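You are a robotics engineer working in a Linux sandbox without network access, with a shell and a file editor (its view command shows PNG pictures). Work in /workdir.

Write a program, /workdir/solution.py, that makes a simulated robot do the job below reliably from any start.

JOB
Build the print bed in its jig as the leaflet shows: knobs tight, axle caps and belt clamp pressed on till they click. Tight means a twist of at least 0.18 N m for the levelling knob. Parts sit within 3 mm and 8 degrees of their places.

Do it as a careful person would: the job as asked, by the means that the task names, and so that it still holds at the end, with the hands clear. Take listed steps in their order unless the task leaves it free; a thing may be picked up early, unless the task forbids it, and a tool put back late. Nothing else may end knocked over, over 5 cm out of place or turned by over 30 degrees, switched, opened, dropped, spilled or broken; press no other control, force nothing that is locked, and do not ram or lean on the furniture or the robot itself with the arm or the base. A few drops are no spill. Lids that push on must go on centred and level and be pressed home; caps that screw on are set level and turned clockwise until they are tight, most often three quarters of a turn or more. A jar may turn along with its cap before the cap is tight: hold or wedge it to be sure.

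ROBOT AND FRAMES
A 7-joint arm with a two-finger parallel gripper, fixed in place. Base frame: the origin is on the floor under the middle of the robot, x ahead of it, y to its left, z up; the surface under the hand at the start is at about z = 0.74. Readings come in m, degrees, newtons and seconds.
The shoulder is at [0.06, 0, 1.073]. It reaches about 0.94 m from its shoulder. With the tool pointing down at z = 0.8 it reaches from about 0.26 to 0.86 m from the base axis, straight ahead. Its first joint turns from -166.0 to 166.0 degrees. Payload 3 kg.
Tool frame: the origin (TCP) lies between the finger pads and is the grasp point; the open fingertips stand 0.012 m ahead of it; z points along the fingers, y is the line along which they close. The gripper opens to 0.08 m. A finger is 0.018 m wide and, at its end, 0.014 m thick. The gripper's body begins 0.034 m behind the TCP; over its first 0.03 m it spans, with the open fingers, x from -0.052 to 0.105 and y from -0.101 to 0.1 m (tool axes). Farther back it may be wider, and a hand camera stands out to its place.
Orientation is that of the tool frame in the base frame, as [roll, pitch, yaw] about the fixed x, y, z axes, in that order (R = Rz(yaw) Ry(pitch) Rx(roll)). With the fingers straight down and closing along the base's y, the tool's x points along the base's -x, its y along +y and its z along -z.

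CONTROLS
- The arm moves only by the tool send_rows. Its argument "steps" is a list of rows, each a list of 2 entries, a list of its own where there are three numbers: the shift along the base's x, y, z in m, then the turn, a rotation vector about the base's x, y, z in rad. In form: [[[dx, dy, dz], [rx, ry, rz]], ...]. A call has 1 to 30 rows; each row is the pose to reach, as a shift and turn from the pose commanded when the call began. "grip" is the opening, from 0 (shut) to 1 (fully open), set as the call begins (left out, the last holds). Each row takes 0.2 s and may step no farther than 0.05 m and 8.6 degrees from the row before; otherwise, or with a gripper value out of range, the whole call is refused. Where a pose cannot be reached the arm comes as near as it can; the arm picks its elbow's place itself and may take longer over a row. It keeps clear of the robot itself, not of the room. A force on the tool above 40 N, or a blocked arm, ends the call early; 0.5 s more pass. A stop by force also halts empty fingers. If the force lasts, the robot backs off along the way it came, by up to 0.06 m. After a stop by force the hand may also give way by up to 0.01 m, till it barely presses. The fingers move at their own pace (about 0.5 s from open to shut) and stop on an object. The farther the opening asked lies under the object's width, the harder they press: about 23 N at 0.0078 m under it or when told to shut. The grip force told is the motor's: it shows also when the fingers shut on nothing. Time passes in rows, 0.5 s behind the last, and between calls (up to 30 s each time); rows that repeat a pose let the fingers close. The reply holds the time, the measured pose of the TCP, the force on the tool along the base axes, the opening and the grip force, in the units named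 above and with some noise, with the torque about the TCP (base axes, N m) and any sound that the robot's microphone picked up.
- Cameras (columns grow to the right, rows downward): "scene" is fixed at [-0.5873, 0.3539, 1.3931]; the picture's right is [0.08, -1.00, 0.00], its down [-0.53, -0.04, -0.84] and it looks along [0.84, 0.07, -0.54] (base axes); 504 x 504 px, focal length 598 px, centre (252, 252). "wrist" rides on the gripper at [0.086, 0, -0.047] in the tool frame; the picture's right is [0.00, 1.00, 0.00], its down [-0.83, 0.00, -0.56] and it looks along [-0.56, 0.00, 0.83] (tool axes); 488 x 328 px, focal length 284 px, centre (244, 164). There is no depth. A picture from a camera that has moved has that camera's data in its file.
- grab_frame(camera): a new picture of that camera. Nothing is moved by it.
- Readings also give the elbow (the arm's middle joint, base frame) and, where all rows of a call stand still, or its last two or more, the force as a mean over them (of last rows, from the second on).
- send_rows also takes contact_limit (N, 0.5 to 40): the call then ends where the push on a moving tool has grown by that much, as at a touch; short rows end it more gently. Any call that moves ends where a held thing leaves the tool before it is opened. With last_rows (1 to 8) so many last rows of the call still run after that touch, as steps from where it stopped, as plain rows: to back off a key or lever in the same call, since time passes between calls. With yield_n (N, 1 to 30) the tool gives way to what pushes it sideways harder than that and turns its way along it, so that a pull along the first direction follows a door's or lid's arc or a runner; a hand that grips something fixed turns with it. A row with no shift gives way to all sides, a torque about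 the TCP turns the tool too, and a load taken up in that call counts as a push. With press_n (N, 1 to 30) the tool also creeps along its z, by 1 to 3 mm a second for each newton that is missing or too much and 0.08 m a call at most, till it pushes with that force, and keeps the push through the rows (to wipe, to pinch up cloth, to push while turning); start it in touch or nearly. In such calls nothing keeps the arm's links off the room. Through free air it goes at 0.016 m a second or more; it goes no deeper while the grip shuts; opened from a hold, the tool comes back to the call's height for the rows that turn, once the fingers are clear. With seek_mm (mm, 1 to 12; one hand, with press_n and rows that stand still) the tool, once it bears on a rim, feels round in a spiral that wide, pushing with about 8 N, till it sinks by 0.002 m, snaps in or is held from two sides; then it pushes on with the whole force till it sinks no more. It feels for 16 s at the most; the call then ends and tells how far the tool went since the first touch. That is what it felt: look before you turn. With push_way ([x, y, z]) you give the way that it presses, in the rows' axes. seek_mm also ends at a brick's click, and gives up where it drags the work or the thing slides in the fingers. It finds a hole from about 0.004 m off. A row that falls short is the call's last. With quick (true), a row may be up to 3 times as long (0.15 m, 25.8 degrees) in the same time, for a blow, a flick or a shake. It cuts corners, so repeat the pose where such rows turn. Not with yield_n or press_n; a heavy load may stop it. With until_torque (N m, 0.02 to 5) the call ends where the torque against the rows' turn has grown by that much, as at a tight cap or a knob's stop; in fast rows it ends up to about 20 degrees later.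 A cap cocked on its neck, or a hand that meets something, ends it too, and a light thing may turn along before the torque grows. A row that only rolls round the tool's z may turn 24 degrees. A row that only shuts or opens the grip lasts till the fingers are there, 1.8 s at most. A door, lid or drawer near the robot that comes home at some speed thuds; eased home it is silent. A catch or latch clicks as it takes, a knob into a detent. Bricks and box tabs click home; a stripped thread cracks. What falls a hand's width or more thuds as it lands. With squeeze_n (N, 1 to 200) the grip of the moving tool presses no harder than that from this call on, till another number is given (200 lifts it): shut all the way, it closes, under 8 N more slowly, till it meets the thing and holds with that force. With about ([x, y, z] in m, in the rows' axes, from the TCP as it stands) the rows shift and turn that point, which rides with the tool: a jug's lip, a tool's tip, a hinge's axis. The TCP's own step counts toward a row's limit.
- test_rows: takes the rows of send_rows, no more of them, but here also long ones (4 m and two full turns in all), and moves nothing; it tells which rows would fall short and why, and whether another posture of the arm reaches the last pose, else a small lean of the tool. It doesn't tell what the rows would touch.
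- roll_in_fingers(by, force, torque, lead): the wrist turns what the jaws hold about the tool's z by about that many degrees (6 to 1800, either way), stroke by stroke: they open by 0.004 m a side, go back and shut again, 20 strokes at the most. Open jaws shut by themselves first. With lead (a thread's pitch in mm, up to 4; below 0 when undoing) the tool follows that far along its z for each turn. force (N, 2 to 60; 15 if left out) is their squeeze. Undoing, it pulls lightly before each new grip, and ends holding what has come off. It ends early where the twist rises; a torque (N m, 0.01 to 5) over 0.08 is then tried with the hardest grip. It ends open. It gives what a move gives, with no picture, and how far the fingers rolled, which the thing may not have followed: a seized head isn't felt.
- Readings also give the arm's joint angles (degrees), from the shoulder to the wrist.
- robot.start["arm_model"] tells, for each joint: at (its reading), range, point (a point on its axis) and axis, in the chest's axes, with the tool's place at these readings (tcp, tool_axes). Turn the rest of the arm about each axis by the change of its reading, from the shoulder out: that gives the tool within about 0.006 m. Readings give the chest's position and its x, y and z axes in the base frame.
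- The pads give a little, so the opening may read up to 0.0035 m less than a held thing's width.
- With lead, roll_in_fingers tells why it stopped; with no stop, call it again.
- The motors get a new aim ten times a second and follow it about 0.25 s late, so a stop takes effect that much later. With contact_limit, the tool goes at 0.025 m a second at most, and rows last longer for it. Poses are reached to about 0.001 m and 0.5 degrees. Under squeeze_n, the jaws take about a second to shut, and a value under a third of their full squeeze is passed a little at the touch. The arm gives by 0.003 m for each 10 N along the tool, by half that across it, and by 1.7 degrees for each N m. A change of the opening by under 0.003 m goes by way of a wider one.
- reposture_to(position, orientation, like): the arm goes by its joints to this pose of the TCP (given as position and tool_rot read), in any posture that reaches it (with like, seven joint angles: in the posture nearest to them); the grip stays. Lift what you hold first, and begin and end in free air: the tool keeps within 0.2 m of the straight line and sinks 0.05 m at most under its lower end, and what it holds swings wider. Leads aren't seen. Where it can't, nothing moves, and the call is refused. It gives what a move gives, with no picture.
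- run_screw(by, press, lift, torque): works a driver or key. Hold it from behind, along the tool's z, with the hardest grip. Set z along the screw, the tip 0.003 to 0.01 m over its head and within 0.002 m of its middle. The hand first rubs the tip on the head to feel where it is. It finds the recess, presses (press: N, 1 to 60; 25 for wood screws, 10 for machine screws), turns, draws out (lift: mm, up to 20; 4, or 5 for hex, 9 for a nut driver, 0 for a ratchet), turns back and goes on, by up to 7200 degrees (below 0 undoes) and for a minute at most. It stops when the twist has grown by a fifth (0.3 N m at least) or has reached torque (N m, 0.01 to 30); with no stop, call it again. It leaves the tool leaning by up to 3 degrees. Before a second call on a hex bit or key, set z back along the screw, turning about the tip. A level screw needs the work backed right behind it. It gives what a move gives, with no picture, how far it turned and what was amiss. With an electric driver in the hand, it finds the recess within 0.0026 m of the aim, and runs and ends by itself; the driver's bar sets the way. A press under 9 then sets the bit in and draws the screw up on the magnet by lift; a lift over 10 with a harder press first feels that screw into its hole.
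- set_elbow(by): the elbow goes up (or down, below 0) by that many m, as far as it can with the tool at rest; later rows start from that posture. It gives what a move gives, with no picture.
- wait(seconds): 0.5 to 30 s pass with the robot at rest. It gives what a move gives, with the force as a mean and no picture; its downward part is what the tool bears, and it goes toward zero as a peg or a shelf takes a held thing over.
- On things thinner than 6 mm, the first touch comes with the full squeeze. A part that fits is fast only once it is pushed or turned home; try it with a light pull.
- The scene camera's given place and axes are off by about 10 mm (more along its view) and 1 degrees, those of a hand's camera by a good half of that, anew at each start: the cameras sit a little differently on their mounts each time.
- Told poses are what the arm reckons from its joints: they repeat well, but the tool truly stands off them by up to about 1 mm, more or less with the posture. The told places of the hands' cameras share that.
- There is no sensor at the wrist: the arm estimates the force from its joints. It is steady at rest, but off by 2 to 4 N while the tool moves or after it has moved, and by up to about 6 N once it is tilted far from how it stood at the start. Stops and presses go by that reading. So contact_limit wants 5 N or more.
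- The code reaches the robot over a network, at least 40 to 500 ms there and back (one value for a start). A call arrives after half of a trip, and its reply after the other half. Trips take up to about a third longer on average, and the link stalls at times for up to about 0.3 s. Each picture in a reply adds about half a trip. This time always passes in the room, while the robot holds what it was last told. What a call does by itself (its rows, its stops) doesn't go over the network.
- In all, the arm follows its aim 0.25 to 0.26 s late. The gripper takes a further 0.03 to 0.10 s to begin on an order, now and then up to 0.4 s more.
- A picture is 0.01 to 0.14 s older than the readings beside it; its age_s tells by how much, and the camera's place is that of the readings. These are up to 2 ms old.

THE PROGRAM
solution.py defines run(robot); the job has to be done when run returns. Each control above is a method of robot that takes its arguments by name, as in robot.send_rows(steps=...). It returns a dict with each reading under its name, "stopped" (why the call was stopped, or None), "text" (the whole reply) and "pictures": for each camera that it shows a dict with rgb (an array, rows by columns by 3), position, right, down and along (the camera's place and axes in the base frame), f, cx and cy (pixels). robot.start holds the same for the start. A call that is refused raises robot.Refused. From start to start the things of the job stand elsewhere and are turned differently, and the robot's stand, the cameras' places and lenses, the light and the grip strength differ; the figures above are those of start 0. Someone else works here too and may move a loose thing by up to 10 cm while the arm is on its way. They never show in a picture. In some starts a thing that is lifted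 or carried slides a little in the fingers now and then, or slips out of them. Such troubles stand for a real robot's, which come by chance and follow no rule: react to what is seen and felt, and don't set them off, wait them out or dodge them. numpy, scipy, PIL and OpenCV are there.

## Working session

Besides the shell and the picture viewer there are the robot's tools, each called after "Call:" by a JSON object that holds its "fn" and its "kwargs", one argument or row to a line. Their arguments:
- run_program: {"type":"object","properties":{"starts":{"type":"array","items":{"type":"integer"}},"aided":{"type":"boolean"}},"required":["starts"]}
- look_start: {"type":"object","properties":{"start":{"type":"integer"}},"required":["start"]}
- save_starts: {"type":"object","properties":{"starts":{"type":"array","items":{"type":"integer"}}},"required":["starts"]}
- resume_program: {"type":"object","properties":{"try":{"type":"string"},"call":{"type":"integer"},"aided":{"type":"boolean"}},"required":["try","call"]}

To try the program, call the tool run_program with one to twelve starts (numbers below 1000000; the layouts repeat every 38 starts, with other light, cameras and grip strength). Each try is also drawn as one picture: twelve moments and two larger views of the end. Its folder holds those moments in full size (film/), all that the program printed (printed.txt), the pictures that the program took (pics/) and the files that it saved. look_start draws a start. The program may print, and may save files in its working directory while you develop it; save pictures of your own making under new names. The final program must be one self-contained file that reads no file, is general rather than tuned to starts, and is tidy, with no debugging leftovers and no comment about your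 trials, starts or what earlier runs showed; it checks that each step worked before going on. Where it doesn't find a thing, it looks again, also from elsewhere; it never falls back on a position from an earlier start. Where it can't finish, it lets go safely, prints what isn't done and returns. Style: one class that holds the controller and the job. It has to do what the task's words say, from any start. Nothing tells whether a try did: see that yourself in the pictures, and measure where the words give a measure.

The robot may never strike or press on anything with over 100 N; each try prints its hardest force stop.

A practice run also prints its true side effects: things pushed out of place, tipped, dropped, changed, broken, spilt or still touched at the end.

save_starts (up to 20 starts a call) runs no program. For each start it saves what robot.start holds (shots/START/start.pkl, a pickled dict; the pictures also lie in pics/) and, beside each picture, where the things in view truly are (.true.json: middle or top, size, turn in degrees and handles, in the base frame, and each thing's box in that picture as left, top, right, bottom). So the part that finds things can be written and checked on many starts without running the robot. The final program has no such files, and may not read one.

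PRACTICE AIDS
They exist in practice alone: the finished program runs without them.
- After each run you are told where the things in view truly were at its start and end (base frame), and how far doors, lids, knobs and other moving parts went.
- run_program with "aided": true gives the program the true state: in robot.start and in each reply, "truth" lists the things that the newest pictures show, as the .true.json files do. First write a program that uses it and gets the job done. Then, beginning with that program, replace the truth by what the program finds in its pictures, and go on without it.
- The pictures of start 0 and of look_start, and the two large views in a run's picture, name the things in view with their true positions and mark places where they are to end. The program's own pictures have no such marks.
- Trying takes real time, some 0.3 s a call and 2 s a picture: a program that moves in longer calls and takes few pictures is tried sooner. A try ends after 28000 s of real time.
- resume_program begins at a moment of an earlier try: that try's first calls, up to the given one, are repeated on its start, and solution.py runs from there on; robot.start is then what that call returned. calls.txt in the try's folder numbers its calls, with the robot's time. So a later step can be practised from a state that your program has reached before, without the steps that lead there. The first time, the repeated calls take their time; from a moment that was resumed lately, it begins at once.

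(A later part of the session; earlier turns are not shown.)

```bash
cd /workdir && sed -n 481,940p ctl.py; cat dev.py; cat exp.py; cat brief.sh
```

```text
            across = {"guide": 19, "clamp": 36}.get(kind, width) if angle % 180 else width
            for pitch, aside, higher in ways:
                shift = np.array([5 * np.sin(pitch * DEG) + aside, 0, tip + higher - rough]) / 1000
                yield SimpleNamespace(p=p + turn_z(heading) @ shift + UP * tip_drop(pitch * DEG), heading=heading,
                                      pitch=pitch * DEG, release=pitch * DEG, width=across / 1000, rough=rough,
                                      cost=abs(pitch) * DEG + 0.06 * (abs(aside) + higher))

    def tipping_grasps(self, part):
        """Ways to grip a part that has fallen over: so that a lean of the hand stands it up, or to shift it."""
        along, tip = {"guide": (-7, 1.5), "clamp": (4.5, 6.5)}.get(part.kind, (0, 1.5))
        size, limits = size_of(part.kind, part.tilt), leans(tip / 1000)
        for angle in np.arange(0, 360, 15):
            skew = 0 if part.kind == "cap" and part.tilt == 180 else angle % 180 * DEG
            heading, width = part.yaw + angle * DEG, size[:2] @ np.abs([np.sin(skew), np.cos(skew)])
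            p = spot_on(part, along * np.sin(part.tilt * DEG) * (not skew), 0, tip)
            for pitch, aside in [(0, 5), (0, -5)] + [(pitch, 0) for pitch in (*limits, -20, -10, 0, 20, 35, 43)]:
                way = np.sign(np.mean(limits) - pitch if part.tilt == 180 else -part.tilt * np.cos(angle * DEG))
                release = pitch if skew else np.clip(pitch + way * abs(part.tilt), *limits)
                shift = np.array([FINGERTIP * np.sin(pitch * DEG) + aside / 1000, 0, tip_drop(pitch * DEG)])
                cost = ((min(abs(part.tilt), 90) - abs(release - pitch)) / 25 + abs(pitch) / 500
                        + 0.06 * abs(aside) + 0.7 * abs(np.sin(2 * skew)))
                yield SimpleNamespace(p=p + turn_z(heading) @ shift, heading=heading, pitch=pitch * DEG,
                                      release=release * DEG, width=width, rough=True, cost=cost)

    def arm_allows(self, p, heading, pitch):
        axes = hand_axes(heading, pitch)
        lifted = min(span(p + UP * rise, axes) for rise in (0, 0.04, 0.07))
        return (wrist_allows(p, heading) and self.leaflet_gap(p, axes) > 0.008
                and lifted > SHORTEST_SPAN and span(p, axes) < LONGEST_SPAN)

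    def handy(self, part):
        """Whether the arm could take a part that stands so for mounting."""
        return any(self.arm_allows(grasp.p, grasp.heading, 0) for grasp in self.upright_grasps(part, False))

    def relief(self, part, view=None):
        """A test whether points round a part lie above all else, with a margin in mm to the sides."""
        cells = grid(0.2, 0.001) + np.r_[part.p[:2], self.level]
        known = placed(JIG, self.jig.p, turn_z(self.jig.yaw)) + [s for m in self.mounted for s in bulk_of(m)]
        index = np.moveaxis((cells - self.cells[0, 0]) / MAP_CELL, -1, 0)[1::-1]
        free = map_coordinates(self.free.astype(np.uint8), index, order=0)
        if view:
            explained = view.wood | grown(silhouette(view, known + bulk_of(part)), 7)
            free = np.where(sample(view, view.seen, cells + UP * 0.008) > 0.99,
                            sample(view, explained, cells + UP * 0.008) > 0.5, free).astype(np.uint8)
        free = cv2.morphologyEx(free, cv2.MORPH_CLOSE, np.ones((3, 3), np.uint8))
        heights = (self.level + CLUTTER * (free == 0)).astype(np.float32)
        for solid in sorted(known, key=lambda each: each[:, 2].max()):
            hull = cv2.convexHull(np.round(1000 * (solid - cells[0, 0])[:, :2]).astype(np.int32))
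            cv2.fillConvexPoly(heights, hull, float(solid[:, 2].max()))
        maps = {margin: cv2.dilate(heights, cv2.getStructuringElement(cv2.MORPH_ELLIPSE, (2 * margin + 1,) * 2))
                for margin in range(8)}

        def clear(points, margin):
            columns, rows = np.clip(np.round(1000 * (points - cells[0, 0])).astype(int), 0, len(cells) - 1).T[:2]
            return (points[:, 2] > maps[margin][rows, columns]).all()

        return clear

    def rate(self, grasp, clear):
        finger = FINGER + [0, grasp.width / 2 + 0.003, 0]
        fingers = np.vstack([finger, finger * [1, -1, 1]]) @ grasp.axes.T + grasp.p
        grasp.room = sum(clear(fingers, margin) for margin in range(7)) - 1
        failures = sum(np.linalg.norm(grasp.p - p) < 0.01 and abs(wrap(grasp.heading - heading, PI)) < 25 * DEG
                       for p, heading in self.blocked)
        return (grasp.room / 6 + 4 * (grasp.room > 0) + 6 * clear(HAND @ grasp.axes.T + grasp.p - UP * 0.001, 7)
                - 2 * grasp.rough - grasp.cost - 3 * failures - 0.15 * abs(wrap(grasp.heading - azimuth(grasp.p))))

    def plan_grasp(self, part):
        """The grasp that leaves the fingers most room; a rough one only if no other will do."""
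        if part.tilt:
            options = list(self.tipping_grasps(part))
        else:
            options = [grasp for rough in (False, True)[part.stray:] for grasp in self.upright_grasps(part, rough)]
        for grasp in options:
            grasp.p = part.p + part.lean @ (grasp.p - part.p)
            grasp.axes = part.lean @ hand_axes(grasp.heading, grasp.pitch)
        options = [grasp for grasp in options if self.arm_allows(grasp.p, grasp.heading, grasp.pitch)]
        if not options:
            self.forget(part)
            raise Setback(f"the hand cannot get at the {part.kind}")
        clear = self.relief(part, part.view)
        return max(options, key=lambda grasp: self.rate(grasp, clear))

    def rake(self, part):
        """Draws a part toward the open bed with the fingertips on its top; tells whether that could be tried."""
        goal = min((spot_on(self.bed, *at) for at in OPEN_BED), key=lambda p: np.linalg.norm(p - part.p))
        way = (goal - part.p) * [1, 1, 0]
        way *= min(1, 0.03 / np.linalg.norm(way))
        size, clear = size_of(part.kind, part.tilt), self.relief(part, part.view)
        fingers, options = np.vstack([FINGER, FINGER * [1, -1, 1]]), []
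        for shift in grid(0.018, 0.003).reshape(-1, 3):
            off = np.linalg.norm(np.maximum(abs(shift[:2]) - [0.007, 0.012], 0)) / min(size[:2])
            for heading in np.arange(0, 360, 15) * DEG if off < 0.35 else ():
                axes = hand_axes(heading)
                p = part.p + UP * (size[2] + FINGERTIP) + axes @ shift
                room = sum(all(clear(fingers @ axes.T + p + way * t - UP * 0.002, margin) for t in (0, 0.3, 0.6, 1))
                           for margin in (1, 2, 3))
                if room and clear(HAND @ axes.T + p, 7) and self.arm_allows(p, heading, 0):
                    options.append((room - 8 * off - 20 * np.linalg.norm(shift), heading, p))
        if not options or self.on_bench(part.p):
            return False
        merit, heading, p = max(options, key=lambda option: option[0])
        log("rake", local(self.jig, part.p) * 1000, (p - part.p) * 1000, way * 1000, merit)  # DEV
        self.travel(np.r_[p[:2], max(p[2] + 0.01, self.level + TRAVEL)], heading, grip=0.0)
        self.move(p - UP * 0.005, step=0.003, contact_limit=7)
        if self.pose()[0][2] < p[2] + 0.004:
            self.move(self.pose()[0] - UP * 0.002)
            self.move(self.aim[0] + way, step=0.004, contact_limit=15)
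        self.move(self.pose()[0] + UP * 0.05, step=0.012)
        return True

    def take(self, part):
        """Grips a part that was found; tells whether it is held fit for mounting."""
        grasp = self.plan_grasp(part)
        log("grasp", part.kind, "rough" * grasp.rough, round(radius(grasp.p), 3), round(wrap(grasp.heading - azimuth(grasp.p)) / DEG), round(grasp.pitch / DEG), round(grasp.release / DEG), "room", grasp.room, "cost", grasp.cost)  # DEV
        if part.stray and grasp.room < 1 and self.rake(part):
            raise Setback(f"the {part.kind} lay where the fingers had no room")
        unsure = part.stray or part.tilt
        opening = grasp.width + np.clip(0.005 + 0.002 * grasp.room, 0.007, 0.016 if unsure else 0.01)
        tight = part.stray or grasp.room < 3
        above = grasp.p + part.lean @ UP * max(0.032, (self.level + TRAVEL - grasp.p[2]) * tight)
        self.travel(above, grasp.heading, grasp.pitch, grip=opening / OPENING)
        if part.lean[2, 2] < 1:
            self.move(above, grasp.axes)
        self.move(grasp.p, step=0.005, contact_limit=10)
        if np.linalg.norm(self.pose()[0] - grasp.p) > (0.005 if unsure else 0.0025):
            self.blocked.append((grasp.p, grasp.heading))
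            self.move(above, step=0.012)
            raise Setback(f"the fingers met something on their way to the {part.kind}")
        self.grip(0)
        width = self.state["gripper_width"]
        if not -0.004 < width - grasp.width < 0.003 and not (unsure and width > 0.009):
            self.back_off(opening)
            raise Setback(f"the fingers missed the {part.kind}")
        self.forget(part)
        p, axes = self.pose()
        big = part.kind == "carriage"
        self.load = SimpleNamespace(kind=part.kind, p=axes.T @ (part.p - p), axes=axes.T @ axes_of(part),
                                    width=width, least=width / 2 if grasp.rough else width - 0.004,
                                    hang=p[2] - part.p[2] + 0.004 * big + 0.03 * bool(unsure),
                                    reach=0.11 if big or unsure else 0.04, origin=part, grasp=grasp)
        self.trail = [p]
        if big and not part.stray:
            self.berth = part
        if not grasp.rough:
            self.load.p[1] = 0
        return not grasp.rough

    def see_load(self):
        """How far the thing in the fingers looks shifted and twisted from where it should be."""
        view, load = self.snap(), self.load
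        kind = "bearing" if load.kind == "roller" else load.kind

        def model(x):
            return placed(SHAPES[kind], view.tcp + view.tool @ (load.p + [x[0], x[1], 0]),
                          view.tool @ turn_z(x[2]) @ load.axes)

        spread = np.array([0.01, 0.001, 0.02 if kind in KEYED else 0.002])
        fits = [fit_outline([view], kind, model, [x, 0, 0], (5, 3), spread)[:2] for x in (0, 0.003, -0.003)]
        x, fit = max(fits, key=lambda each: each[1] - 20 * abs(each[0][0]))
        return np.array([x[0], x[1], 0]), x[2], fit

    def let_go(self):
        width, self.load = self.state["gripper_width"], None
        self.back_off(width + 0.008)

    def free_spot(self, wanted):
        room = cv2.distanceTransform(self.free.astype(np.uint8), cv2.DIST_L2, 5) * MAP_CELL
        cells = self.cells + UP * self.level
        distance = np.linalg.norm((cells - SHOULDER)[..., :2], axis=-1)
        handy = ((distance > 0.38) & (distance < 0.68) & (local(self.leaflet, cells)[..., 1] < -0.13)
                 & (abs(local(self.jig, cells)[..., :2]).max(axis=-1) > 0.17))
        score = handy * (10 + 20 * np.minimum(room, wanted) - np.linalg.norm(cells - self.aim[0], axis=-1))
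        return cells[np.unravel_index(score.argmax(), score.shape)]

    def put_down(self):
        """Sets the load upright on a free spot of the bench, turned so that it is easy to take again."""
        load, grasp, part = self.load, self.load.grasp, self.load.origin
        if load.kind == "carriage":
            spot, headings = self.berth.p, grasp.heading + self.berth.yaw - part.yaw + np.array([0, PI])
        else:
            spot, headings = self.free_spot(0.11 if part.tilt else 0.05), np.arange(0, 360, 15) * DEG
        clear = self.relief(part_at(load.kind, spot))
        corners = np.vstack(shape_of(load.kind, part.tilt)) @ load.axes.T + load.p

        def goal(heading):
            turned = corners @ hand_axes(heading, grasp.release).T
            drop = max(-turned[:, 2].min(), tip_drop(grasp.release))
            return spot + np.r_[-(turned.min(axis=0) + turned.max(axis=0))[:2] / 2, drop]

        def merit(heading):
            p, yaw = goal(heading), part.yaw + heading - grasp.heading
            awry = wrap(yaw - azimuth(spot) - PI / 2, PI) if part.tilt else wrap(heading - azimuth(spot))
            return (4 * self.arm_allows(p, heading, grasp.release)
                    + 2 * clear(HAND @ hand_axes(heading, grasp.release).T + p, 7)
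                    + self.handy(part_at(load.kind, spot, yaw)) - 0.15 * abs(awry))

        heading = max(headings, key=merit)
        log("put", load.kind, spot * 1000, wrap(heading - azimuth(spot)) / DEG, merit(heading))  # DEV
        self.travel(goal(heading) + UP * 0.03, heading, grasp.release)
        self.move(goal(heading) - UP * 0.008, step=0.003, contact_limit=7)
        self.free &= np.linalg.norm((self.cells - spot)[..., :2], axis=-1) > 0.02
        self.loose.append(part_at(load.kind, spot))
        self.let_go()

    def drag(self):
        """Draws the carriage over the bench, by the clearest way that brings it within easy reach."""
        part = self.load.origin
        cells = self.cells + UP * self.level
        x, y, _ = np.moveaxis(local(part, cells), -1, 0)
        others = cells[~self.free & ~carriage_covers(x, y, 0.012) & (np.hypot(x, y) < 0.25)]

        def cost(way):
            goal = part_at("carriage", part.p + way, part.yaw)
            swept = sum(carriage_covers(*local(part, others - way * t).T[:2], 0.005).sum() for t in (0.35, 0.7, 1))
            return swept + 300 * np.linalg.norm(way) + 2000 * max(0, radius(goal.p) - 0.76) - 500 * self.handy(goal)

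        way = min((turn_z(azimuth(part.p) + a * DEG) @ [-length, 0, 0] for a in range(-75, 76, 15)
                   for length in (0.04, 0.07, 0.1)), key=cost)
        log("drag", way * 1000, cost(way))  # DEV
        self.move(self.aim[0] + way, step=0.005, contact_limit=15)
        self.aim = self.pose()
        self.loose.append(part_at("carriage", part.p + way))
        self.let_go()

    def fetch(self, kind):
        """Ends with a part of the kind in the fingers, ready to be mounted."""
        for _ in range(6):
            self.raise_elbow()
            part = self.find(kind)
            if self.take(part):
                return
            if kind == "carriage" and not part.stray:
                self.drag()
            else:
                self.put_down()
        raise Setback(f"the {kind} could not be brought within easy reach")

    def recover(self, place):
        """Looks for a part that went astray, and takes it off the jig.

        If it has come onto its place all the same, returns how high it stands above its seat."""
        kind = place.kind
        self.searches_due -= 1
        if self.trail:
            path = resampled(np.c_[self.trail[:1] + self.trail, np.zeros((len(self.trail) + 1, 2))], 0.12)[:, :3]
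            path = [np.r_[p[:2], self.level] for p in [self.trail[0], *path]]
            self.spills = path[::-2] + [self.jig.p]
            for p in path[::-2]:
                self.take_stock(self.look_down(p, 0.32), [kind])
            self.trail = []
        part = self.search(kind, self.jig.p)
        if not part or self.on_bench(part.p):
            self.searches_due = 0
            return None
        off = part.p - place.p
        if np.linalg.norm(off[:2]) < 0.004 and not part.tilt and off[2] < (0.007 if kind in FASTENED else SEATED):
            self.searches_due = 0
            return off[2]
        self.take(part)
        self.put_down()
        raise Setback(f"the {kind} had fallen onto the jig")

    # ------------------------------------------------------------ mounting parts

    def place_of(self, kind, at):
        base = self.carriage if kind in ("clamp", "roller", "cap") else self.bed
        place = part_at(kind, np.r_[spot_on(base, *at)[:2], self.level + KINDS[kind].seat / 1000], base.yaw)
        place.felt = place.p[:2]
        return place

    def check_hold(self, wary):
        shift, twist, fit = self.see_load()
        log("hold", self.load.kind, shift * 1000, twist / DEG, fit)  # DEV
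        if wary and (fit < 0.4 or np.linalg.norm(shift) > (0.0015 if self.load.kind in KEYED else 0.0028)):
            raise Setback(f"the {self.load.kind} slid in the fingers")

    def insert(self, place, wary):
        """Lowers the load over its stud or axle, or into its slot, till it bears."""
        kind, load = place.kind, self.load
        heading = self.facing(place.p, place.yaw + (PI if kind in ("roller", "cap") else PI / 2))
        if kind in KEYED:
            yaw = np.arctan2(*(hand_axes(heading) @ load.axes)[1::-1, 0])
            heading += wrap(place.yaw - yaw, SYMMETRY[kind])
        axes = hand_axes(heading)
        seated = place.p - axes @ load.p
        entry = (KINDS[kind].entry - KINDS[kind].seat) / 1000

        def height():
            return self.pose()[0][2] - seated[2]

        def entered():
            return self.latched or height() < entry - 0.004

        def lower(start):
            self.move(start + UP * (entry + 0.005), step=0.004, contact_limit=8)
            self.move(start - UP * 0.003, step=0.003, contact_limit=8)
            log("lowered", kind, (self.pose()[0] - seated) * 1000)  # DEV
            return entered()

        self.travel(seated + UP * (entry + 0.012), heading)
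        for aside in (0, 1.3, -1.3, 2.6, -2.6) if kind == "guide" else (0, 0):
            self.check_hold(wary)
            if lower(seated + axes[:, 0] * aside / 1000):
                break
            if kind != "guide":
                self.press(10, seek_mm=5)
                log("sought", kind, (self.pose()[0] - seated) * 1000)  # DEV
                if entered():
                    break
            self.move(self.aim[0] + UP * 0.01, step=0.005)
        else:
            raise Setback(f"the {kind} did not go on")
        if kind in SNAPPING:
            self.press(16)
        elif kind != "knob" and height() > 0.002:
            self.press(10)
        log("inserted", kind, (self.pose()[0] - seated) * 1000, self.latched)  # DEV
        if kind in KEYED and not self.latched and height() > 0.004:
            raise Setback(f"the {kind} stuck above its seat")
        place.felt = (self.pose()[0] + axes @ load.p)[:2]

    def tighten(self, place):
        """Runs a knob down its thread with a light grip, then twists it tight."""
        centre = np.r_[place.felt, place.p[2] + FINGERTIP + 0.002]
        first, sink = azimuth(centre) + 165 * DEG, UP * THREAD_LEAD / 1000 * STROKE / (2 * PI)
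        self.travel(centre + UP * 0.035, first, grip=0.056 / OPENING)
        if not self.move(centre + sink, step=0.005, contact_limit=10):
            raise Setback("the fingers met something on their way round the knob")
        for _ in range(int((THREAD_START - KINDS["knob"].seat) / THREAD_LEAD * 2 * PI / STROKE) + 1):
            self.roll(centre + sink, first)
            self.grip(0.039)
            self.roll(centre, first - STROKE)
            self.grip(0.054)
        for _ in range(4):
            self.roll(centre, first - 45 * DEG)
            self.note(self.robot.roll_in_fingers(by=240, torque=0.2, lead=THREAD_LEAD))
            self.aim = self.pose()
            self.move(centre, hand_axes(self.attitude()[0]), step=0.003)
            self.roll(centre, first - 45 * DEG)
            if self.twist_tight(centre):
                break
        else:
            raise Setback("the knob does not get tight")
        self.move(centre + UP * 0.025, step=0.012)
        rise = self.feel_top(place, 0.018)
        self.move(centre + UP * 0.05, step=0.012)
        self.grip(0.056)
        if rise > SEATED:
            raise Setback("the knob jammed above its seat")

    def twist_tight(self, centre):
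        """Twists a knob on with the hardest grip, step by step, till a mean of the readings shows it tight."""
        def step():
            self.move(centre, turn_z(-TWIST_STEP) @ self.aim[1])
            return self.state["ft_torque"][2]

        idle = np.mean([step() for _ in range(10)][1:])
        self.follow([self.aim] * 4, grip=0.0, squeeze_n=200)
        twists, tight = [], False
        while len(twists) < 40 and not tight:
            twists.append(step() - idle)
            tight = any(sum(twists[-n:]) > TIGHT * n + 0.2 * np.sqrt(n) for n in (3, 6, 12))
        log("twists", idle, np.array(twists), tight)  # DEV
        step()
        step()
        self.grip(0.054)
        return tight

    def feel_top(self, place, width):
        """Sets the fingertips on a part; returns how much higher it stands than on its seat."""
        top = np.r_[place.felt, place.p[2] + size_of(place.kind)[2] + FINGERTIP]
        self.grip(width)
        self.move(top + UP * 0.012, step=0.008, contact_limit=8)
        self.move(top - UP * 0.003, step=0.003, contact_limit=8)
        log("felt", place.kind, (self.pose()[0] - top) * 1000)  # DEV
        return self.pose()[0][2] - top[2]

    def push_home(self, place):
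        """Presses on a cap or on the clamp with the shut fingers."""
        self.travel(np.r_[place.felt, self.level + TRAVEL + 0.01], self.facing(place.p, place.yaw + PI / 2))
        self.feel_top(place, 0.0)
        for force in 20, 30:
            if not self.latched:
                self.press(force)
        log("pushed", self.latched)  # DEV
        self.move(self.aim[0] + UP * 0.04, step=0.012)
        self.grip(0.03)

    def mount(self, kind, at):
        """Puts a part on its place and makes it fast, and deals with what goes wrong on the way."""
        place, on, fast = self.place_of(kind, at), False, False
        for attempt in range(14):
            try:
                if self.load:
                    self.put_down()
                if self.searches_due:
                    on = False
                    rise = self.recover(place)
                    on, self.latched = rise is not None, False
                    if on and rise < SEATED and (fast or kind not in FASTENED):
                        break
                if not on:
                    self.fetch(kind)
                    self.latched = fast = False
                    self.insert(place, wary=attempt % 4 < 3)
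                    on = True
                    self.let_go()
                if kind == "knob":
                    self.tighten(place)
                elif kind in SNAPPING and not self.latched:
                    self.push_home(place)
                fast = True
                if seated_in(self.snap(), place):
                    break
                raise Setback(f"the {kind} does not show on its seat")
            except (Setback, self.robot.Refused) as setback:
                if on:
                    self.searches_due = SEARCHES
                print(f"Trying again: {setback}.")
                log("SETBACK", setback)  # DEV
        else:
            raise Unfinished(f"the {kind} could not be mounted")
        self.mounted.append(place)

    def retire(self):
        """Sets down whatever is still held, and takes the hand clear of the work."""
        with suppress(Setback, self.robot.Refused):
            if self.load:
                self.put_down()
        with suppress(Setback, self.robot.Refused):
            if self.load:
                self.move(np.r_[self.aim[0][:2], self.level], step=0.005, contact_limit=7)
                self.let_go()
            self.travel(SHOULDER + turn_z(self.ahead) @ [0.4, 0, -0.05], self.ahead)

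    def run(self):
        try:
            self.find_jig()
            self.find_leaflet()
            self.survey(list(KINDS))
            log("stock", sorted((p.kind, round(float(p.overlap), 2)) for p in self.loose))  # DEV
            for kind, at in STEPS:
                self.mount(kind, at)
                if kind == "carriage":
                    self.carriage = self.mounted[-1]
                if kind in ("carriage", "knob"):
                    self.measure_assembly()
            print("The print bed is built.")
        except (Unfinished, Setback, self.robot.Refused) as reason:
            print(f"Stopped: {reason}. Not done:", ", ".join(kind for kind, _ in STEPS[len(self.mounted):]))
        self.retire()


import pickle as _pk, time as _time, traceback as _tb
np.set_printoptions(suppress=True, precision=2, linewidth=200)
_F = open("log.txt", "w")
def log(*a):
    _F.write(" ".join(str(round(float(x), 3) if isinstance(x, (float, np.floating)) else x) for x in a) + "\n"); _F.flush()
import io as _io
class _P(_pk.Pickler):
    def reducer_override(s, o):
        if isinstance(o, SimpleNamespace) and hasattr(o, "rgb"): return (type(None), ())
        return NotImplemented
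def _dumps(o):
    f = _io.BytesIO(); _P(f).dump(o); return f.getvalue()
def _vars(b): return {k: v for k, v in vars(b).items() if k not in ("robot", "state", "cells", "free") and not callable(v)}
class _Proxy:
    def __init__(s, r): s.r = r; s.start = r.start; s.Refused = r.Refused; s.n = 0; s.last = r.start; s.pics = []; s.b = None; s.states = {}
    def __getattr__(s, name):
        f = getattr(s.r, name)
        def call(**k):
            r = f(**k); s.n += 1
            kk = {a: (round(b, 2) if a != "steps" and not isinstance(b, (str, list)) else b if a != "steps" else (len(b), np.round(np.array(b[-1][0]) * 1000, 1).tolist())) for a, b in k.items()}
            if "position" in r:
                s.last = r
                extra = [l for l in r["text"].split("\n") if l.split(":")[0] not in ("time_s", "position", "tool_rot", "ft_force", "ft_torque", "gripper_width", "grasp_force", "joint angles", "elbow", "chest position", "chest axes", "joints allow a turn about the tool's z of", "mean force")]
                log(f"  #{s.n} t{r['time_s']:.0f} {name[:6]} {kk} -> {r['position']} F{r['ft_force']} Tz{r['ft_torque'][2]} w{r['gripper_width']} J{[round(j) for j in r['joint angles']]}", *extra)
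            if name == "grab_frame":
                log(f"  #{s.n} picture {len(s.pics)}")
                pic = dict(list(r["pictures"].values())[0]); pic["rgb"] = cv2.imencode(".png", pic["rgb"])[1]
                s.pics.append(dict(n=s.n, pic=pic, state={a: s.last[a] for a in ("position", "tool_rot", "gripper_width")}, truth=r.get("truth"),
                                   load=_pk.loads(_dumps(s.b.load)), done=len(s.b.mounted)))
                s.states[s.n] = _dumps(_vars(s.b))
            return r
        return call
def run(robot):
    p = _Proxy(robot); t = _time.time(); b = None
    try:
        p.b = b = Builder(p)
        main(b)
    except Exception:
        log(_tb.format_exc()); print(_tb.format_exc()[-400:])
    finally:
        open("pics.pkl", "wb").write(_dumps(dict(pics=p.pics, states=p.states, free=b.free, b=_vars(b))))
        log("real", _time.time() - t, "cpu", _time.process_time())
def main(b): b.run()
#!/bin/bash
for d in "$@"; do echo "== $d"; grep -v '^  #[0-9]* picture' runs/$d/log.txt | awk '/^  #/{n=$1; if ($0 ~ /passed its limit|blocked/) print "STOP" n; next} /^(DROP|SETBACK|FAILED|FLIPPED)/{print $0 n; next} {print}' | grep -v '^hold\|^lowered\|^inserted\|^jig\|^brass\|^bed\|^carriage\|^leaflet\|^stray\|^sits\|^put\|^stock' | sed -e 's/\[[^]]*\]//g' -e 's/\([0-9]\.[0-9][0-9]\)[0-9]*/\1/g' -e 's/  */ /g' -e 's/ the / /g' -e 's/slipped out of fingers/slip/' -e 's/ spacer//' | awk '/^seen/{printf "%s(t%s f%s) ", $1, $4, $6; next} /^grasp/{ if ($3=="rough") printf "rough(q%s>%s r%s) ", $6,$7,$9; else printf "g(r%s) ", $8; next} /^MOUNTED/{print; next} {printf "%s| ", $0}' ; echo; done
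```

```bash
cd /workdir && cat vis.py ctl.py dev.py exp.py > solution.py && python3 -c "import ast;ast.parse(open('solution.py').read())" && cat stats.py && ls runs | tail -3
```

```text
import sys,re,glob,collections,numpy as np
np.set_printoptions(suppress=True,precision=2,linewidth=200)
A=collections.defaultdict(list); R=[]
for pat in sys.argv[1:]:
  for f in sorted(glob.glob(f'/workdir/runs/{pat}/log.txt')):
    for l in open(f):
        m=re.match(r'(hold|lowered|sought|inserted|pushed|sits|seen|bed|carriage) ?([a-z ]*)',l)
        if m:
            x=[float(a) for a in re.findall(r'-?\d+\.?\d*(?:e-?\d+)?',l.replace('True','1').replace('False','0'))]
            if m[1]=='seen': x=x[-2:]
            if m[1]=='lowered': A['entered',m[2].strip()].append([x[2]<8]) 
            else: A[m[1],m[2].strip()].append(x)
        if 'roll_i' in l: R.append(re.search(r'rolled: ([\d.]+)',l)[1]+('' if 'rose to the torque' in l else '!'))
for k in sorted(A):
    a=np.array(A[k],float)
    print(*k,len(a),*(['mean',a.mean().round(2)] if k[0]=='entered' else [a.min(0),a.max(0)]))
print(R)
025_start16
025_start6
025_start9
```

Call:
{"fn": "run_program", "kwargs": {
  "starts": [9,18,21,22,24,25,27],
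  "aided": true
}}

```text
start 9: the program ran to its end; ended at 1070 s after 593 calls; force stops 0; side effects: none; picture: runs/026_start9/film.png
truly, at the start (base frame, m): cable guide middle [0.132, 0.661, 0.748], turned 15.0 degrees; long spacer middle [0.159, 0.582, 0.749], turned -48.0 degrees; long spacer middle [0.318, 0.655, 0.749], turned 37.0 degrees; long spacer middle [0.216, 0.545, 0.749], turned -40.0 degrees; short spacer middle [0.318, 0.768, 0.747], turned 73.0 degrees; bed carriage middle [0.203, 0.817, 0.755], turned -135.0 degrees; rail roller middle [0.434, 0.381, 0.745], turned -53.0 degrees; rail roller middle [0.503, 0.336, 0.745], turned 149.0 degrees; rail roller middle [0.308, 0.36, 0.745], turned -80.0 degrees; rail roller middle [0.557, 0.303, 0.745], turned -147.0 degrees; levelling knob middle [0.565, 0.433, 0.745], turned 141.0 degrees; axle cap middle [0.439, 0.316, 0.747], turned -177.0 degrees; levelling knob middle [0.636, 0.224, 0.745], turned 132.0 degrees; axle cap middle [0.496, 0.442, 0.747], turned 12.0 degrees; levelling knob middle [0.614, 0.502, 0.745], turned -101.0 degrees; axle cap middle [0.565, 0.208, 0.747], turned -133.0 degrees
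truly, at the end (base frame, m): cable guide middle [0.431, 0.657, 0.758], turned -45.0 degrees; long spacer middle [0.324, 0.552, 0.759], turned -79.0 degrees; long spacer middle [0.522, 0.549, 0.759], turned 7.0 degrees; long spacer middle [0.422, 0.451, 0.759], turned -71.0 degrees; bed carriage middle [0.423, 0.55, 0.783], turned 134.0 degrees; rail roller middle [0.415, 0.592, 0.783], turned -9.0 degrees; rail roller middle [0.431, 0.508, 0.783], turned -107.0 degrees; rail roller middle [0.465, 0.541, 0.783], turned -6.0 degrees; rail roller middle [0.381, 0.559, 0.783], turned -43.0 degrees; levelling knob middle [0.424, 0.649, 0.777], turned 64.0 degrees; axle cap middle [0.431, 0.507, 0.796], turned -89.0 degrees; levelling knob middle [0.522, 0.549, 0.777], turned 114.0 degrees; axle cap middle [0.415, 0.593, 0.796], turned 26.0 degrees; levelling knob middle [0.422, 0.451, 0.777], turned -141.0 degrees; axle cap middle [0.381, 0.559, 0.796], turned -14.0 degrees; levelling knob middle [0.324, 0.551, 0.777], turned -127.0 degrees
Trying again: the guide slid in the fingers.
The print bed is built.

start 18: the program ran to its end; ended at 1093 s after 587 calls; force stops 0; side effects: none; picture: runs/026_start18/film.png
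truly, at the start (base frame, m): cable guide middle [0.056, 0.621, 0.748], turned 60.0 degrees; long spacer middle [0.163, 0.576, 0.749], turned -138.0 degrees; long spacer middle [0.451, 0.673, 0.749], turned -8.0 degrees; long spacer middle [0.116, 0.536, 0.749], turned -58.0 degrees; short spacer middle [0.267, 0.684, 0.747], turned 169.0 degrees; bed carriage middle [0.142, 0.744, 0.755], turned -144.0 degrees; rail roller middle [0.518, 0.566, 0.745], turned 75.0 degrees; rail roller middle [0.732, 0.281, 0.745], turned -98.0 degrees; rail roller middle [0.293, 0.343, 0.745], turned -118.0 degrees; rail roller middle [0.58, 0.42, 0.745], turned 9.0 degrees; levelling knob middle [0.457, 0.419, 0.745], turned 24.0 degrees; axle cap middle [0.426, 0.212, 0.747], turned -126.0 degrees; levelling knob middle [0.362, 0.318, 0.745], turned -116.0 degrees; axle cap middle [0.501, 0.328, 0.747], turned -130.0 degrees; levelling knob middle [0.477, 0.272, 0.745], turned 57.0 degrees; axle cap middle [0.515, 0.494, 0.747], turned 41.0 degrees
truly, at the end (base frame, m): cable guide middle [0.36, 0.656, 0.758], turned -45.0 degrees; long spacer middle [0.451, 0.549, 0.759], turned -24.0 degrees; long spacer middle [0.253, 0.551, 0.759], turned -103.0 degrees; bed carriage middle [0.352, 0.55, 0.783], turned 134.0 degrees; rail roller middle [0.344, 0.592, 0.783], turned 164.0 degrees; rail roller middle [0.31, 0.559, 0.783], turned 6.0 degrees; rail roller middle [0.394, 0.541, 0.783], turned -44.0 degrees; rail roller middle [0.36, 0.507, 0.783], turned 98.0 degrees; levelling knob middle [0.353, 0.649, 0.777], turned -55.0 degrees; axle cap middle [0.309, 0.559, 0.796], turned -97.0 degrees; levelling knob middle [0.351, 0.451, 0.777], turned 177.0 degrees; axle cap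 middle [0.394, 0.541, 0.796], turned -26.0 degrees; levelling knob middle [0.451, 0.549, 0.777], turned 13.0 degrees; axle cap middle [0.344, 0.592, 0.796], turned 130.0 degrees; levelling knob middle [0.253, 0.551, 0.777], turned 3.0 degrees; axle cap middle [0.36, 0.507, 0.796], turned -163.0 degrees
Trying again: the fingers missed the knob.
The print bed is built.

start 21: the program ran to its end; ended at 1096 s after 599 calls; force stops 0; side effects: none; picture: runs/026_start21/film.png
truly, at the start (base frame, m): cable guide middle [0.012, 0.789, 0.748], turned 141.0 degrees; long spacer middle [-0.131, 0.602, 0.749], turned -139.0 degrees; long spacer middle [0.058, 0.391, 0.749], turned 57.0 degrees; long spacer middle [0.057, 0.752, 0.749], turned 150.0 degrees; short spacer middle [0.102, 0.793, 0.747], turned -52.0 degrees; bed carriage middle [0.178, 0.7, 0.755], turned -138.0 degrees; rail roller middle [0.394, 0.568, 0.745], turned 62.0 degrees; rail roller middle [0.414, 0.322, 0.745], turned -58.0 degrees; rail roller middle [0.497, 0.442, 0.745], turned -5.0 degrees; rail roller middle [0.301, 0.265, 0.745], turned -49.0 degrees; levelling knob middle [0.426, 0.167, 0.745], turned -122.0 degrees; axle cap middle [0.559, 0.354, 0.747], turned 64.0 degrees; levelling knob middle [0.603, 0.113, 0.745], turned 152.0 degrees; axle cap middle [0.48, 0.087, 0.747], turned -172.0 degrees; levelling knob middle [0.178, 0.33, 0.745], turned -125.0 degrees; axle cap middle [0.637, 0.372, 0.747], turned -10.0 degrees
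truly, at the end (base frame, m): cable guide middle [0.29, 0.586, 0.758], turned -46.0 degrees; long spacer middle [0.182, 0.481, 0.759], turned 176.0 degrees; bed carriage middle [0.281, 0.48, 0.783], turned 134.0 degrees; rail roller middle [0.273, 0.523, 0.783], turned 137.0 degrees; rail roller middle [0.323, 0.471, 0.783], turned 32.0 degrees; rail roller middle [0.239, 0.489, 0.783], turned 79.0 degrees; rail roller middle [0.289, 0.437, 0.783], turned 39.0 degrees; levelling knob middle [0.38, 0.478, 0.777], turned -129.0 degrees; axle cap middle [0.323, 0.471, 0.796], turned 168.0 degrees; levelling knob middle [0.182, 0.48, 0.777], turned 140.0 degrees; axle cap middle [0.239, 0.489, 0.796], turned -53.0 degrees; levelling knob middle [0.282, 0.578, 0.777], turned 119.0 degrees; axle cap middle [0.289, 0.437, 0.796], turned 79.0 degrees; levelling knob middle [0.28, 0.38, 0.777], turned 8.0 degrees; axle cap middle [0.273, 0.522, 0.796], turned 107.0 degrees; belt clamp middle [0.281, 0.48, 0.785], turned 134.0 degrees
Trying again: the short spacer slipped out of the fingers.
The print bed is built.

start 22: the program ran to its end; ended at 1048 s after 575 calls; force stops 1, the hardest at 40 N; side effects: none; picture: runs/026_start22/film.png
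truly, at the start (base frame, m): cable guide middle [0.281, 0.493, 0.748], turned -62.0 degrees; long spacer middle [0.361, 0.558, 0.749], turned -2.0 degrees; long spacer middle [0.142, 0.558, 0.749], turned -22.0 degrees; long spacer middle [0.254, 0.354, 0.749], turned -38.0 degrees; short spacer middle [0.115, 0.584, 0.747], turned 4.0 degrees; bed carriage middle [0.25, 0.672, 0.755], turned -102.0 degrees; rail roller middle [0.588, 0.177, 0.745], turned -51.0 degrees; rail roller middle [0.803, 0.181, 0.745], turned 73.0 degrees; rail roller middle [0.523, 0.28, 0.745], turned -67.0 degrees; rail roller middle [0.352, 0.263, 0.745], turned 125.0 degrees; levelling knob middle [0.443, 0.188, 0.745], turned -167.0 degrees; axle cap middle [0.65, 0.271, 0.747], turned 119.0 degrees; levelling knob middle [0.657, 0.352, 0.745], turned 2.0 degrees; axle cap middle [0.333, 0.304, 0.747], turned -38.0 degrees; levelling knob middle [0.752, 0.337, 0.745], turned 56.0 degrees; axle cap middle [0.623, 0.041, 0.747], turned 12.0 degrees
truly, at the end (base frame, m): cable guide middle [0.431, 0.514, 0.758], turned -47.0 degrees; bed carriage middle [0.423, 0.408, 0.783], turned -46.0 degrees; rail roller middle [0.431, 0.365, 0.783], turned 68.0 degrees; rail roller middle [0.381, 0.417, 0.783], turned -168.0 degrees; rail roller middle [0.466, 0.399, 0.783], turned 36.0 degrees; rail roller middle [0.415, 0.451, 0.783], turned -176.0 degrees; levelling knob middle [0.422, 0.31, 0.777], turned 157.0 degrees; axle cap middle [0.465, 0.399, 0.796], turned -137.0 degrees; levelling knob middle [0.522, 0.408, 0.777], turned -3.0 degrees; axle cap middle [0.415, 0.451, 0.796], turned 52.0 degrees; levelling knob middle [0.324, 0.41, 0.777], turned 40.0 degrees; axle cap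 middle [0.381, 0.417, 0.796], turned 146.0 degrees; levelling knob middle [0.424, 0.508, 0.777], turned -176.0 degrees; axle cap middle [0.431, 0.366, 0.796], turned 57.0 degrees; belt clamp middle [0.423, 0.408, 0.785], turned -46.0 degrees; heated bed middle [0.423, 0.409, 0.767], turned -46.0 degrees
The print bed is built.

start 24: the program ran to its end; ended at 1103 s after 603 calls; force stops 0; side effects: none; picture: runs/026_start24/film.png
truly, at the start (base frame, m): cable guide middle [0.188, 0.428, 0.748], turned -32.0 degrees; long spacer middle [-0.007, 0.475, 0.749], turned -15.0 degrees; long spacer middle [0.259, 0.567, 0.749], turned 50.0 degrees; long spacer middle [0.01, 0.517, 0.749], turned 171.0 degrees; short spacer middle [0.086, 0.426, 0.747], turned 40.0 degrees; bed carriage middle [0.19, 0.671, 0.755], turned -134.0 degrees; rail roller middle [0.516, 0.491, 0.745], turned -170.0 degrees; rail roller middle [0.449, 0.249, 0.745], turned -101.0 degrees; rail roller middle [0.509, 0.2, 0.745], turned 71.0 degrees; rail roller middle [0.341, 0.186, 0.745], turned -40.0 degrees; levelling knob middle [0.186, 0.316, 0.745], turned -178.0 degrees; axle cap middle [0.645, 0.237, 0.747], turned 6.0 degrees; levelling knob middle [0.454, 0.093, 0.745], turned 86.0 degrees; axle cap middle [0.551, 0.165, 0.747], turned -103.0 degrees; levelling knob middle [0.726, 0.249, 0.745], turned 143.0 degrees; axle cap middle [0.254, 0.245, 0.747], turned -46.0 degrees
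truly, at the end (base frame, m): cable guide middle [0.361, 0.515, 0.758], turned -46.0 degrees; bed carriage middle [0.352, 0.409, 0.783], turned 134.0 degrees; rail roller middle [0.344, 0.451, 0.783], turned -81.0 degrees; rail roller middle [0.395, 0.4, 0.783], turned 3.0 degrees; rail roller middle [0.31, 0.418, 0.783], turned -170.0 degrees; rail roller middle [0.36, 0.366, 0.783], turned 64.0 degrees; levelling knob middle [0.353, 0.508, 0.777], turned 64.0 degrees; axle cap middle [0.31, 0.418, 0.796], turned 65.0 degrees; levelling knob middle [0.451, 0.408, 0.777], turned 78.0 degrees; axle cap middle [0.36, 0.366, 0.796], turned 16.0 degrees; levelling knob middle [0.253, 0.409, 0.777], turned 135.0 degrees; axle cap middle [0.394, 0.4, 0.796], turned 43.0 degrees; levelling knob middle [0.352, 0.31, 0.777], turned 98.0 degrees; axle cap middle [0.344, 0.451, 0.796], turned 146.0 degrees; belt clamp middle [0.352, 0.409, 0.785], turned 135.0 degrees; heated bed middle [0.352, 0.409, 0.767], turned -45.0 degrees
The print bed is built.

start 25: the program ran to its end; ended at 1095 s after 606 calls; force stops 0; side effects: none; picture: runs/026_start25/film.png
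truly, at the start (base frame, m): cable guide middle [0.125, 0.384, 0.748], turned 38.0 degrees; long spacer middle [0.37, 0.602, 0.749], turned 95.0 degrees; long spacer middle [0.157, 0.501, 0.749], turned -62.0 degrees; long spacer middle [0.199, 0.315, 0.749], turned 159.0 degrees; short spacer middle [0.122, 0.799, 0.747], turned -86.0 degrees; bed carriage middle [0.214, 0.613, 0.755], turned 144.0 degrees; rail roller middle [0.227, 0.244, 0.745], turned -95.0 degrees; rail roller middle [0.53, 0.347, 0.745], turned 177.0 degrees; rail roller middle [0.449, 0.066, 0.745], turned -175.0 degrees; rail roller middle [0.416, 0.141, 0.745], turned -17.0 degrees; levelling knob middle [0.455, 0.204, 0.745], turned -97.0 degrees; axle cap middle [0.604, 0.4, 0.747], turned -164.0 degrees; levelling knob middle [0.434, 0.534, 0.745], turned -17.0 degrees; axle cap middle [0.564, 0.184, 0.747], turned -2.0 degrees; levelling knob middle [0.572, 0.1, 0.745], turned 23.0 degrees; axle cap middle [0.348, 0.173, 0.747], turned -180.0 degrees
truly, at the end (base frame, m): cable guide middle [0.361, 0.514, 0.758], turned -46.0 degrees; long spacer middle [0.351, 0.31, 0.759], turned 78.0 degrees; long spacer middle [0.253, 0.41, 0.759], turned -92.0 degrees; long spacer middle [0.451, 0.407, 0.759], turned 144.0 degrees; bed carriage middle [0.352, 0.408, 0.783], turned 134.0 degrees; rail roller middle [0.394, 0.399, 0.783], turned -21.0 degrees; rail roller middle [0.344, 0.451, 0.783], turned -78.0 degrees; rail roller middle [0.309, 0.417, 0.783], turned -56.0 degrees; rail roller middle [0.36, 0.366, 0.783], turned 102.0 degrees; levelling knob middle [0.351, 0.31, 0.777], turned -149.0 degrees; axle cap middle [0.36, 0.366, 0.796], turned -76.0 degrees; levelling knob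 middle [0.353, 0.508, 0.777], turned -115.0 degrees; axle cap middle [0.31, 0.417, 0.796], turned 117.0 degrees; levelling knob middle [0.253, 0.409, 0.777], turned 19.0 degrees; axle cap middle [0.394, 0.399, 0.796], turned -77.0 degrees; levelling knob middle [0.451, 0.408, 0.777], turned 78.0 degrees
Trying again: the clamp slid in the fingers.
The print bed is built.

start 27: the program ran to its end; ended at 1250 s after 613 calls; force stops 0; side effects: none; picture: runs/026_start27/film.png
truly, at the start (base frame, m): cable guide middle [0.458, 0.397, 0.748], turned 68.0 degrees; long spacer middle [0.437, 0.171, 0.749], turned -143.0 degrees; long spacer middle [0.669, 0.031, 0.749], turned 95.0 degrees; long spacer middle [0.492, 0.515, 0.749], turned 112.0 degrees; short spacer middle [0.368, 0.498, 0.747], turned 81.0 degrees; bed carriage middle [0.595, 0.284, 0.755], turned 169.0 degrees; rail roller middle [0.357, -0.154, 0.745], turned 28.0 degrees; rail roller middle [0.42, -0.277, 0.745], turned -124.0 degrees; rail roller middle [0.381, -0.207, 0.745], turned -59.0 degrees; rail roller middle [0.409, -0.44, 0.745], turned 125.0 degrees; levelling knob middle [0.678, -0.377, 0.745], turned 30.0 degrees; axle cap middle [0.461, 0.233, 0.747], turned 43.0 degrees; levelling knob middle [0.358, -0.075, 0.745], turned -111.0 degrees; axle cap middle [0.368, -0.002, 0.747], turned 83.0 degrees; levelling knob middle [0.695, -0.468, 0.745], turned -16.0 degrees; axle cap middle [0.585, -0.313, 0.747], turned 171.0 degrees
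truly, at the end (base frame, m): cable guide middle [0.619, 0.06, 0.758], turned -91.0 degrees; long spacer middle [0.467, -0.079, 0.759], turned -173.0 degrees; long spacer middle [0.469, 0.061, 0.759], turned 66.0 degrees; short spacer middle [0.609, 0.059, 0.761], turned 19.0 degrees; bed carriage middle [0.538, -0.01, 0.783], turned 89.0 degrees; rail roller middle [0.562, 0.026, 0.783], turned 147.0 degrees; rail roller middle [0.513, -0.045, 0.783], turned 10.0 degrees; rail roller middle [0.561, -0.046, 0.783], turned 61.0 degrees; rail roller middle [0.514, 0.027, 0.783], turned -100.0 degrees; levelling knob middle [0.607, -0.081, 0.777], turned 34.0 degrees; axle cap middle [0.513, -0.045, 0.796], turned 102.0 degrees; levelling knob middle [0.467, -0.079, 0.777], turned -164.0 degrees; axle cap middle [0.561, -0.046, 0.796], turned 171.0 degrees; levelling knob middle [0.469, 0.061, 0.777], turned -36.0 degrees; axle cap middle [0.514, 0.027, 0.796], turned -70.0 degrees; levelling knob middle [0.609, 0.059, 0.777], turned 172.0 degrees
Trying again: the knob slid in the fingers.
The print bed is built.
```

```bash
cd /workdir && ./brief.sh 026_start22 026_start18 026_start27 | cut -c1-1800; grep -n "passed its limit" -B4 -A3 runs/026_start22/log.txt | cut -c1-330; python3 stats.py '026_*'
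```

```text
== 026_start22
seen(t0 f0.62) g(r6) seen(t0 f0.94) g(r6) seen(t0 f0.98) g(r6) seen(t0 f0.95) g(r6) sought long | seen(t0 f0.97) g(r6) seen(t0 f0.97) g(r6) sought carriage | seen(t0 f0.95) g(r6) twists 0.02 True| felt knob | seen(t0 f0.94) g(r6) twists 0.02 True| felt knob | seen(t0 f0.95) g(r6) twists 0.00 True| felt knob | seen(t0 f0.94) g(r6) twists 0.06 True| STOP#442| felt knob | seen(t0 f1.0) g(r6) felt clamp | pushed True| seen(t0 f0.98) g(r6) seen(t0 f1.0) g(r6) seen(t0 f0.97) g(r6) seen(t0 f0.0) seen(t0 f0.97) g(r6) seen(t0 f1.0) hollow 0.93| g(r6) seen(t0 f0.88) hollow 0.92| g(r6) seen(t0 f0.96) hollow 0.91| g(r6) seen(t0 f1.0) hollow 0.94| g(r6) real 885.72 cpu 18.96| 
== 026_start18
seen(t0 f0.75) g(r6) seen(t0 f0.92) g(r6) seen(t0 f0.96) g(r6) seen(t0 f0.93) g(r6) sought long | seen(t0 f1.0) g(r6) sought long | seen(t0 f0.98) g(r6) seen(t0 f0.96) g(r6) twists -0.11 True| felt knob | seen(t0 f0.93) g(r6) SETBACK fingers missed knob#194| seen(t0 f0.0) seen(t0 f0.96) g(r6) twists -0.04 True| felt knob | seen(t0 f0.93) g(r6) twists -0.12 True| felt knob | seen(t0 f0.88) g(r6) twists -0.14 True| felt knob | seen(t0 f0.99) rough(q0>0 r6) seen(t0 f0.86) g(r6) seen(t0 f1.0) g(r6) seen(t0 f1.0) g(r6) seen(t0 f1.0) g(r6) seen(t0 f0.0) seen(t0 f0.0) seen(t0 f0.0) seen(t0 f0.98) g(r6) seen(t0 f1.0) hollow 0.95| g(r6) seen(t0 f0.92) hollow 0.90| g(r6) seen(t0 f0.80) hollow 0.90| g(r6) seen(t0 f0.88) hollow 0.91| g(r6) real 875.51 cpu 20.31| 
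== 026_start27
seen(t0 f0.89) g(r6) seen(t0 f0.87) g(r6) seen(t0 f0.92) g(r6) seen(t0 f0.98) g(r6) seen(t90 f0.0) seen(t0 f0.98) g(r6) seen(t0 f0.99) g(r6) seen(t0 f0.98) g(r6) SETBACK knob slid in fingers#116| seen(t0 f0.95) g(r6) twists -0.02 True| felt knob | seen(t0 f1.0) g(r6) twists 0.00 True| felt knob | seen(t0 f0.96) g(r6) twists 0.02 True| felt knob | seen(t0 f0.89) rough(q-8>-8 r6) seen(t0 f0.99) g(r6) twists 0.04 True| felt knob | seen(t0 f0.97) g(r6) seen(t0 f1.0) g(r6) seen(t0 f1.0) g(r6) seen(t0 f1.0) g(r6) seen(t0 f0.0) seen(t0 f0.0) seen(t0 f0.0) seen(t0 f0.0) seen(t0 f0.0) seen(t0 f0.0) seen(t0 f1.0) g(r6) seen(t0 f1.0) hollow 0.98| g(r6) seen(t0 f1.0) hollow 1.09| g(r6) seen(t0 f0.0) seen(t0 f1.0) hollow 0.99| g(r6) seen(t0 f1.0) hollow 0.97| g(r6) real 985.51 cpu 22.11| 
519-  #438 t796 send_r {'steps': (2, [0.0, 0.0, 0.0]), 'grip': 0.67} -> [0.3237, 0.4105, 0.7866] F[-0.2, -0.3, 0.4] Tz-0.06 w0.0536 J[30, 26, 24, 137, -28, 21, -36]
520-  #439 t798 send_r {'steps': (3, [0.2, -0.8, 24.4])} -> [0.3238, 0.4085, 0.8104] F[0.8, -0.4, -1.3] Tz-0.02 w0.0536 J[27, 22, 27, 138, -25, 24, -39]
521-  #440 t799 send_r {'steps': (2, [0.0, 0.0, 0.0]), 'grip': 0.22} -> [0.3239, 0.4087, 0.8104] F[0.9, 0.2, -2.1] Tz-0.05 w0.0176 J[27, 22, 27, 138, -25, 24, -39]
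522-  #441 t800 send_r {'steps': (1, [0.0, 0.0, -5.0]), 'contact_limit': 8} -> [0.3241, 0.4089, 0.8055] F[1.7, 0.2, 0.4] Tz0.03 w0.0176 J[27, 23, 26, 138, -26, 23, -39]
523:  #442 t802 send_r {'steps': (6, [0.0, 0.0, -15.0]), 'contact_limit': 8} -> [0.3245, 0.4088, 0.7944] F[2.0, 1.1, 1.6] Tz-0.09 w0.0176 J[28, 24, 25, 138, -27, 22, -38] stops so far: 1, the hardest at 40 N stopped in row 6: the force on the tool passed its limit at 40 N (the readings are from after the stop); the commanded pos
524-felt knob [ 0.6  -0.9   0.36]
525-  #443 t803 send_r {'steps': (4, [-0.6, 0.9, 41.6])} -> [0.3236, 0.4094, 0.8357] F[0.6, 1.1, -0.2] Tz0.07 w0.0176 J[24, 18, 30, 139, -20, 27, -42] stops so far: 1, the hardest at 40 N
526-  #444 t804 send_r {'steps': (2, [0.0, 0.0, 0.0]), 'grip': 0.7} -> [0.3235, 0.4096, 0.8355] F[1.2, -0.4, 0.0] Tz0.07 w0.0556 J[24, 18, 30, 139, -20, 27, -42] stops so far: 1, the hardest at 40 N
bed  42 [-0.97 -0.81 -0.   -1.49  0.79] [ 0.54  0.57 -0.    0.19  1.  ]
carriage  35 [-0.7  -0.83 28.   -1.28  0.56] [ 0.77  1.07 28.    0.34  0.99]
entered cap 28 mean 1.0
entered carriage 7 mean 0.86
entered clamp 7 mean 1.0
entered guide 8 mean 0.88
entered knob 28 mean 1.0
entered long spacer 21 mean 0.81
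entered roller 28 mean 1.0
entered short spacer 7 mean 1.0
hold cap 28 [-0.9  -0.91  0.   -0.    0.46] [0.63 0.54 0.   0.   0.92]
hold carriage 7 [-0.87 -0.54  0.   -0.11  0.73] [0.44 0.72 0.   0.17 0.89]
hold clamp 8 [-0.65 -0.36  0.   -1.2   0.71] [1.49 0.57 0.   0.67 0.88]
hold guide 9 [-1.57 -0.42  0.   -0.37  0.77] [1.08 0.57 0.   1.19 0.91]
hold knob 29 [-0.97 -0.42  0.   -2.48  0.46] [3.73 0.58 0.   0.41 0.85]
hold long spacer 21 [-0.14 -0.53  0.   -0.    0.66] [1.79 0.42 0.   0.   0.92]
hold roller 28 [-0.28 -0.25  0.    0.    0.97] [1.09 0.42 0.   0.   1.  ]
hold short spacer 7 [ 0.01 -0.66  0.   -0.    0.67] [0.57 0.39 0.   0.   0.93]
inserted cap 28 [-0.54 -0.61 -2.    1.  ] [0.42 0.81 0.9  1.  ]
inserted carriage 7 [-0.18 -1.47 -0.3   0.  ] [0.57 0.54 0.1  0.  ]
inserted clamp 7 [-0.77 -0.16 -0.4   1.  ] [0.59 0.48 0.2  1.  ]
inserted guide 7 [ 0.11 -0.26 -0.36  0.  ] [0.5  0.54 0.02 0.  ]
inserted knob 28 [-0.54 -0.61  4.3   0.  ] [0.68 0.65 5.   0.  ]
inserted long spacer 21 [-0.4  -1.25 -0.5   0.  ] [0.72 0.55 1.3  0.  ]
inserted roller 28 [-0.39 -0.6  -0.4   0.  ] [0.71 0.95 0.4  0.  ]
inserted short spacer 7 [-0.26  0.14 -0.4   0.  ] [0.64 0.68 0.1  0.  ]
pushed  1 [1.] [1.]
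seen cap 32 [0.58 0.  ] [0.92 1.  ]
seen carriage 8 [0.75 0.98] [0.93 0.99]
seen clamp 10 [0.94 0.84] [0.96 1.  ]
seen guide 9 [0.82 0.62] [0.87 1.  ]
seen knob 33 [0.94 0.  ] [0.96 1.  ]
seen long spacer 26 [0.56 0.  ] [0.97 1.  ]
seen roller 40 [0.56 0.  ] [0.98 1.  ]
seen short spacer 13 [0.86 0.  ] [0.93 0.98]
sits bearing 28 [0.01 0.86 0.  ] [0.84 0.98 0.  ]
sits cap 28 [0.05 0.72 0.98] [0.97 1.   1.  ]
sits carriage 7 [0.09 0.77 0.98] [1.3  0.96 0.99]
sits clamp 7 [0.1  0.9  0.97] [0.73 1.   0.99]
sits guide 7 [0.6  0.64 0.79] [2.27 0.9  0.85]
sits knob 28 [0.12 0.69 0.55] [1.31 0.99 0.93]
sits long spacer 21 [0.28 0.9  0.92] [1.34 0.98 0.94]
sits short spacer 7 [0.35 0.9  0.86] [1.   0.97 0.89]
sought carriage 1 [ 0.41 -1.47 -0.3 ] [ 0.41 -1.47 -0.3 ]
sought long spacer 4 [-0.4  -1.25 -0.5 ] [0.72 0.41 0.3 ]
['42.0', '27.0', '2.0', '11.0', '42.0', '12.0', '2.0', '11.0', '47.0', '12.0', '2.0', '12.0', '42.0', '43.0', '2.0', '11.0', '42.0', '11.0', '2.0', '12.0', '42.0', '12.0', '2.0', '2.0', '42.0', '27.0', '2.0', '17.0']
```

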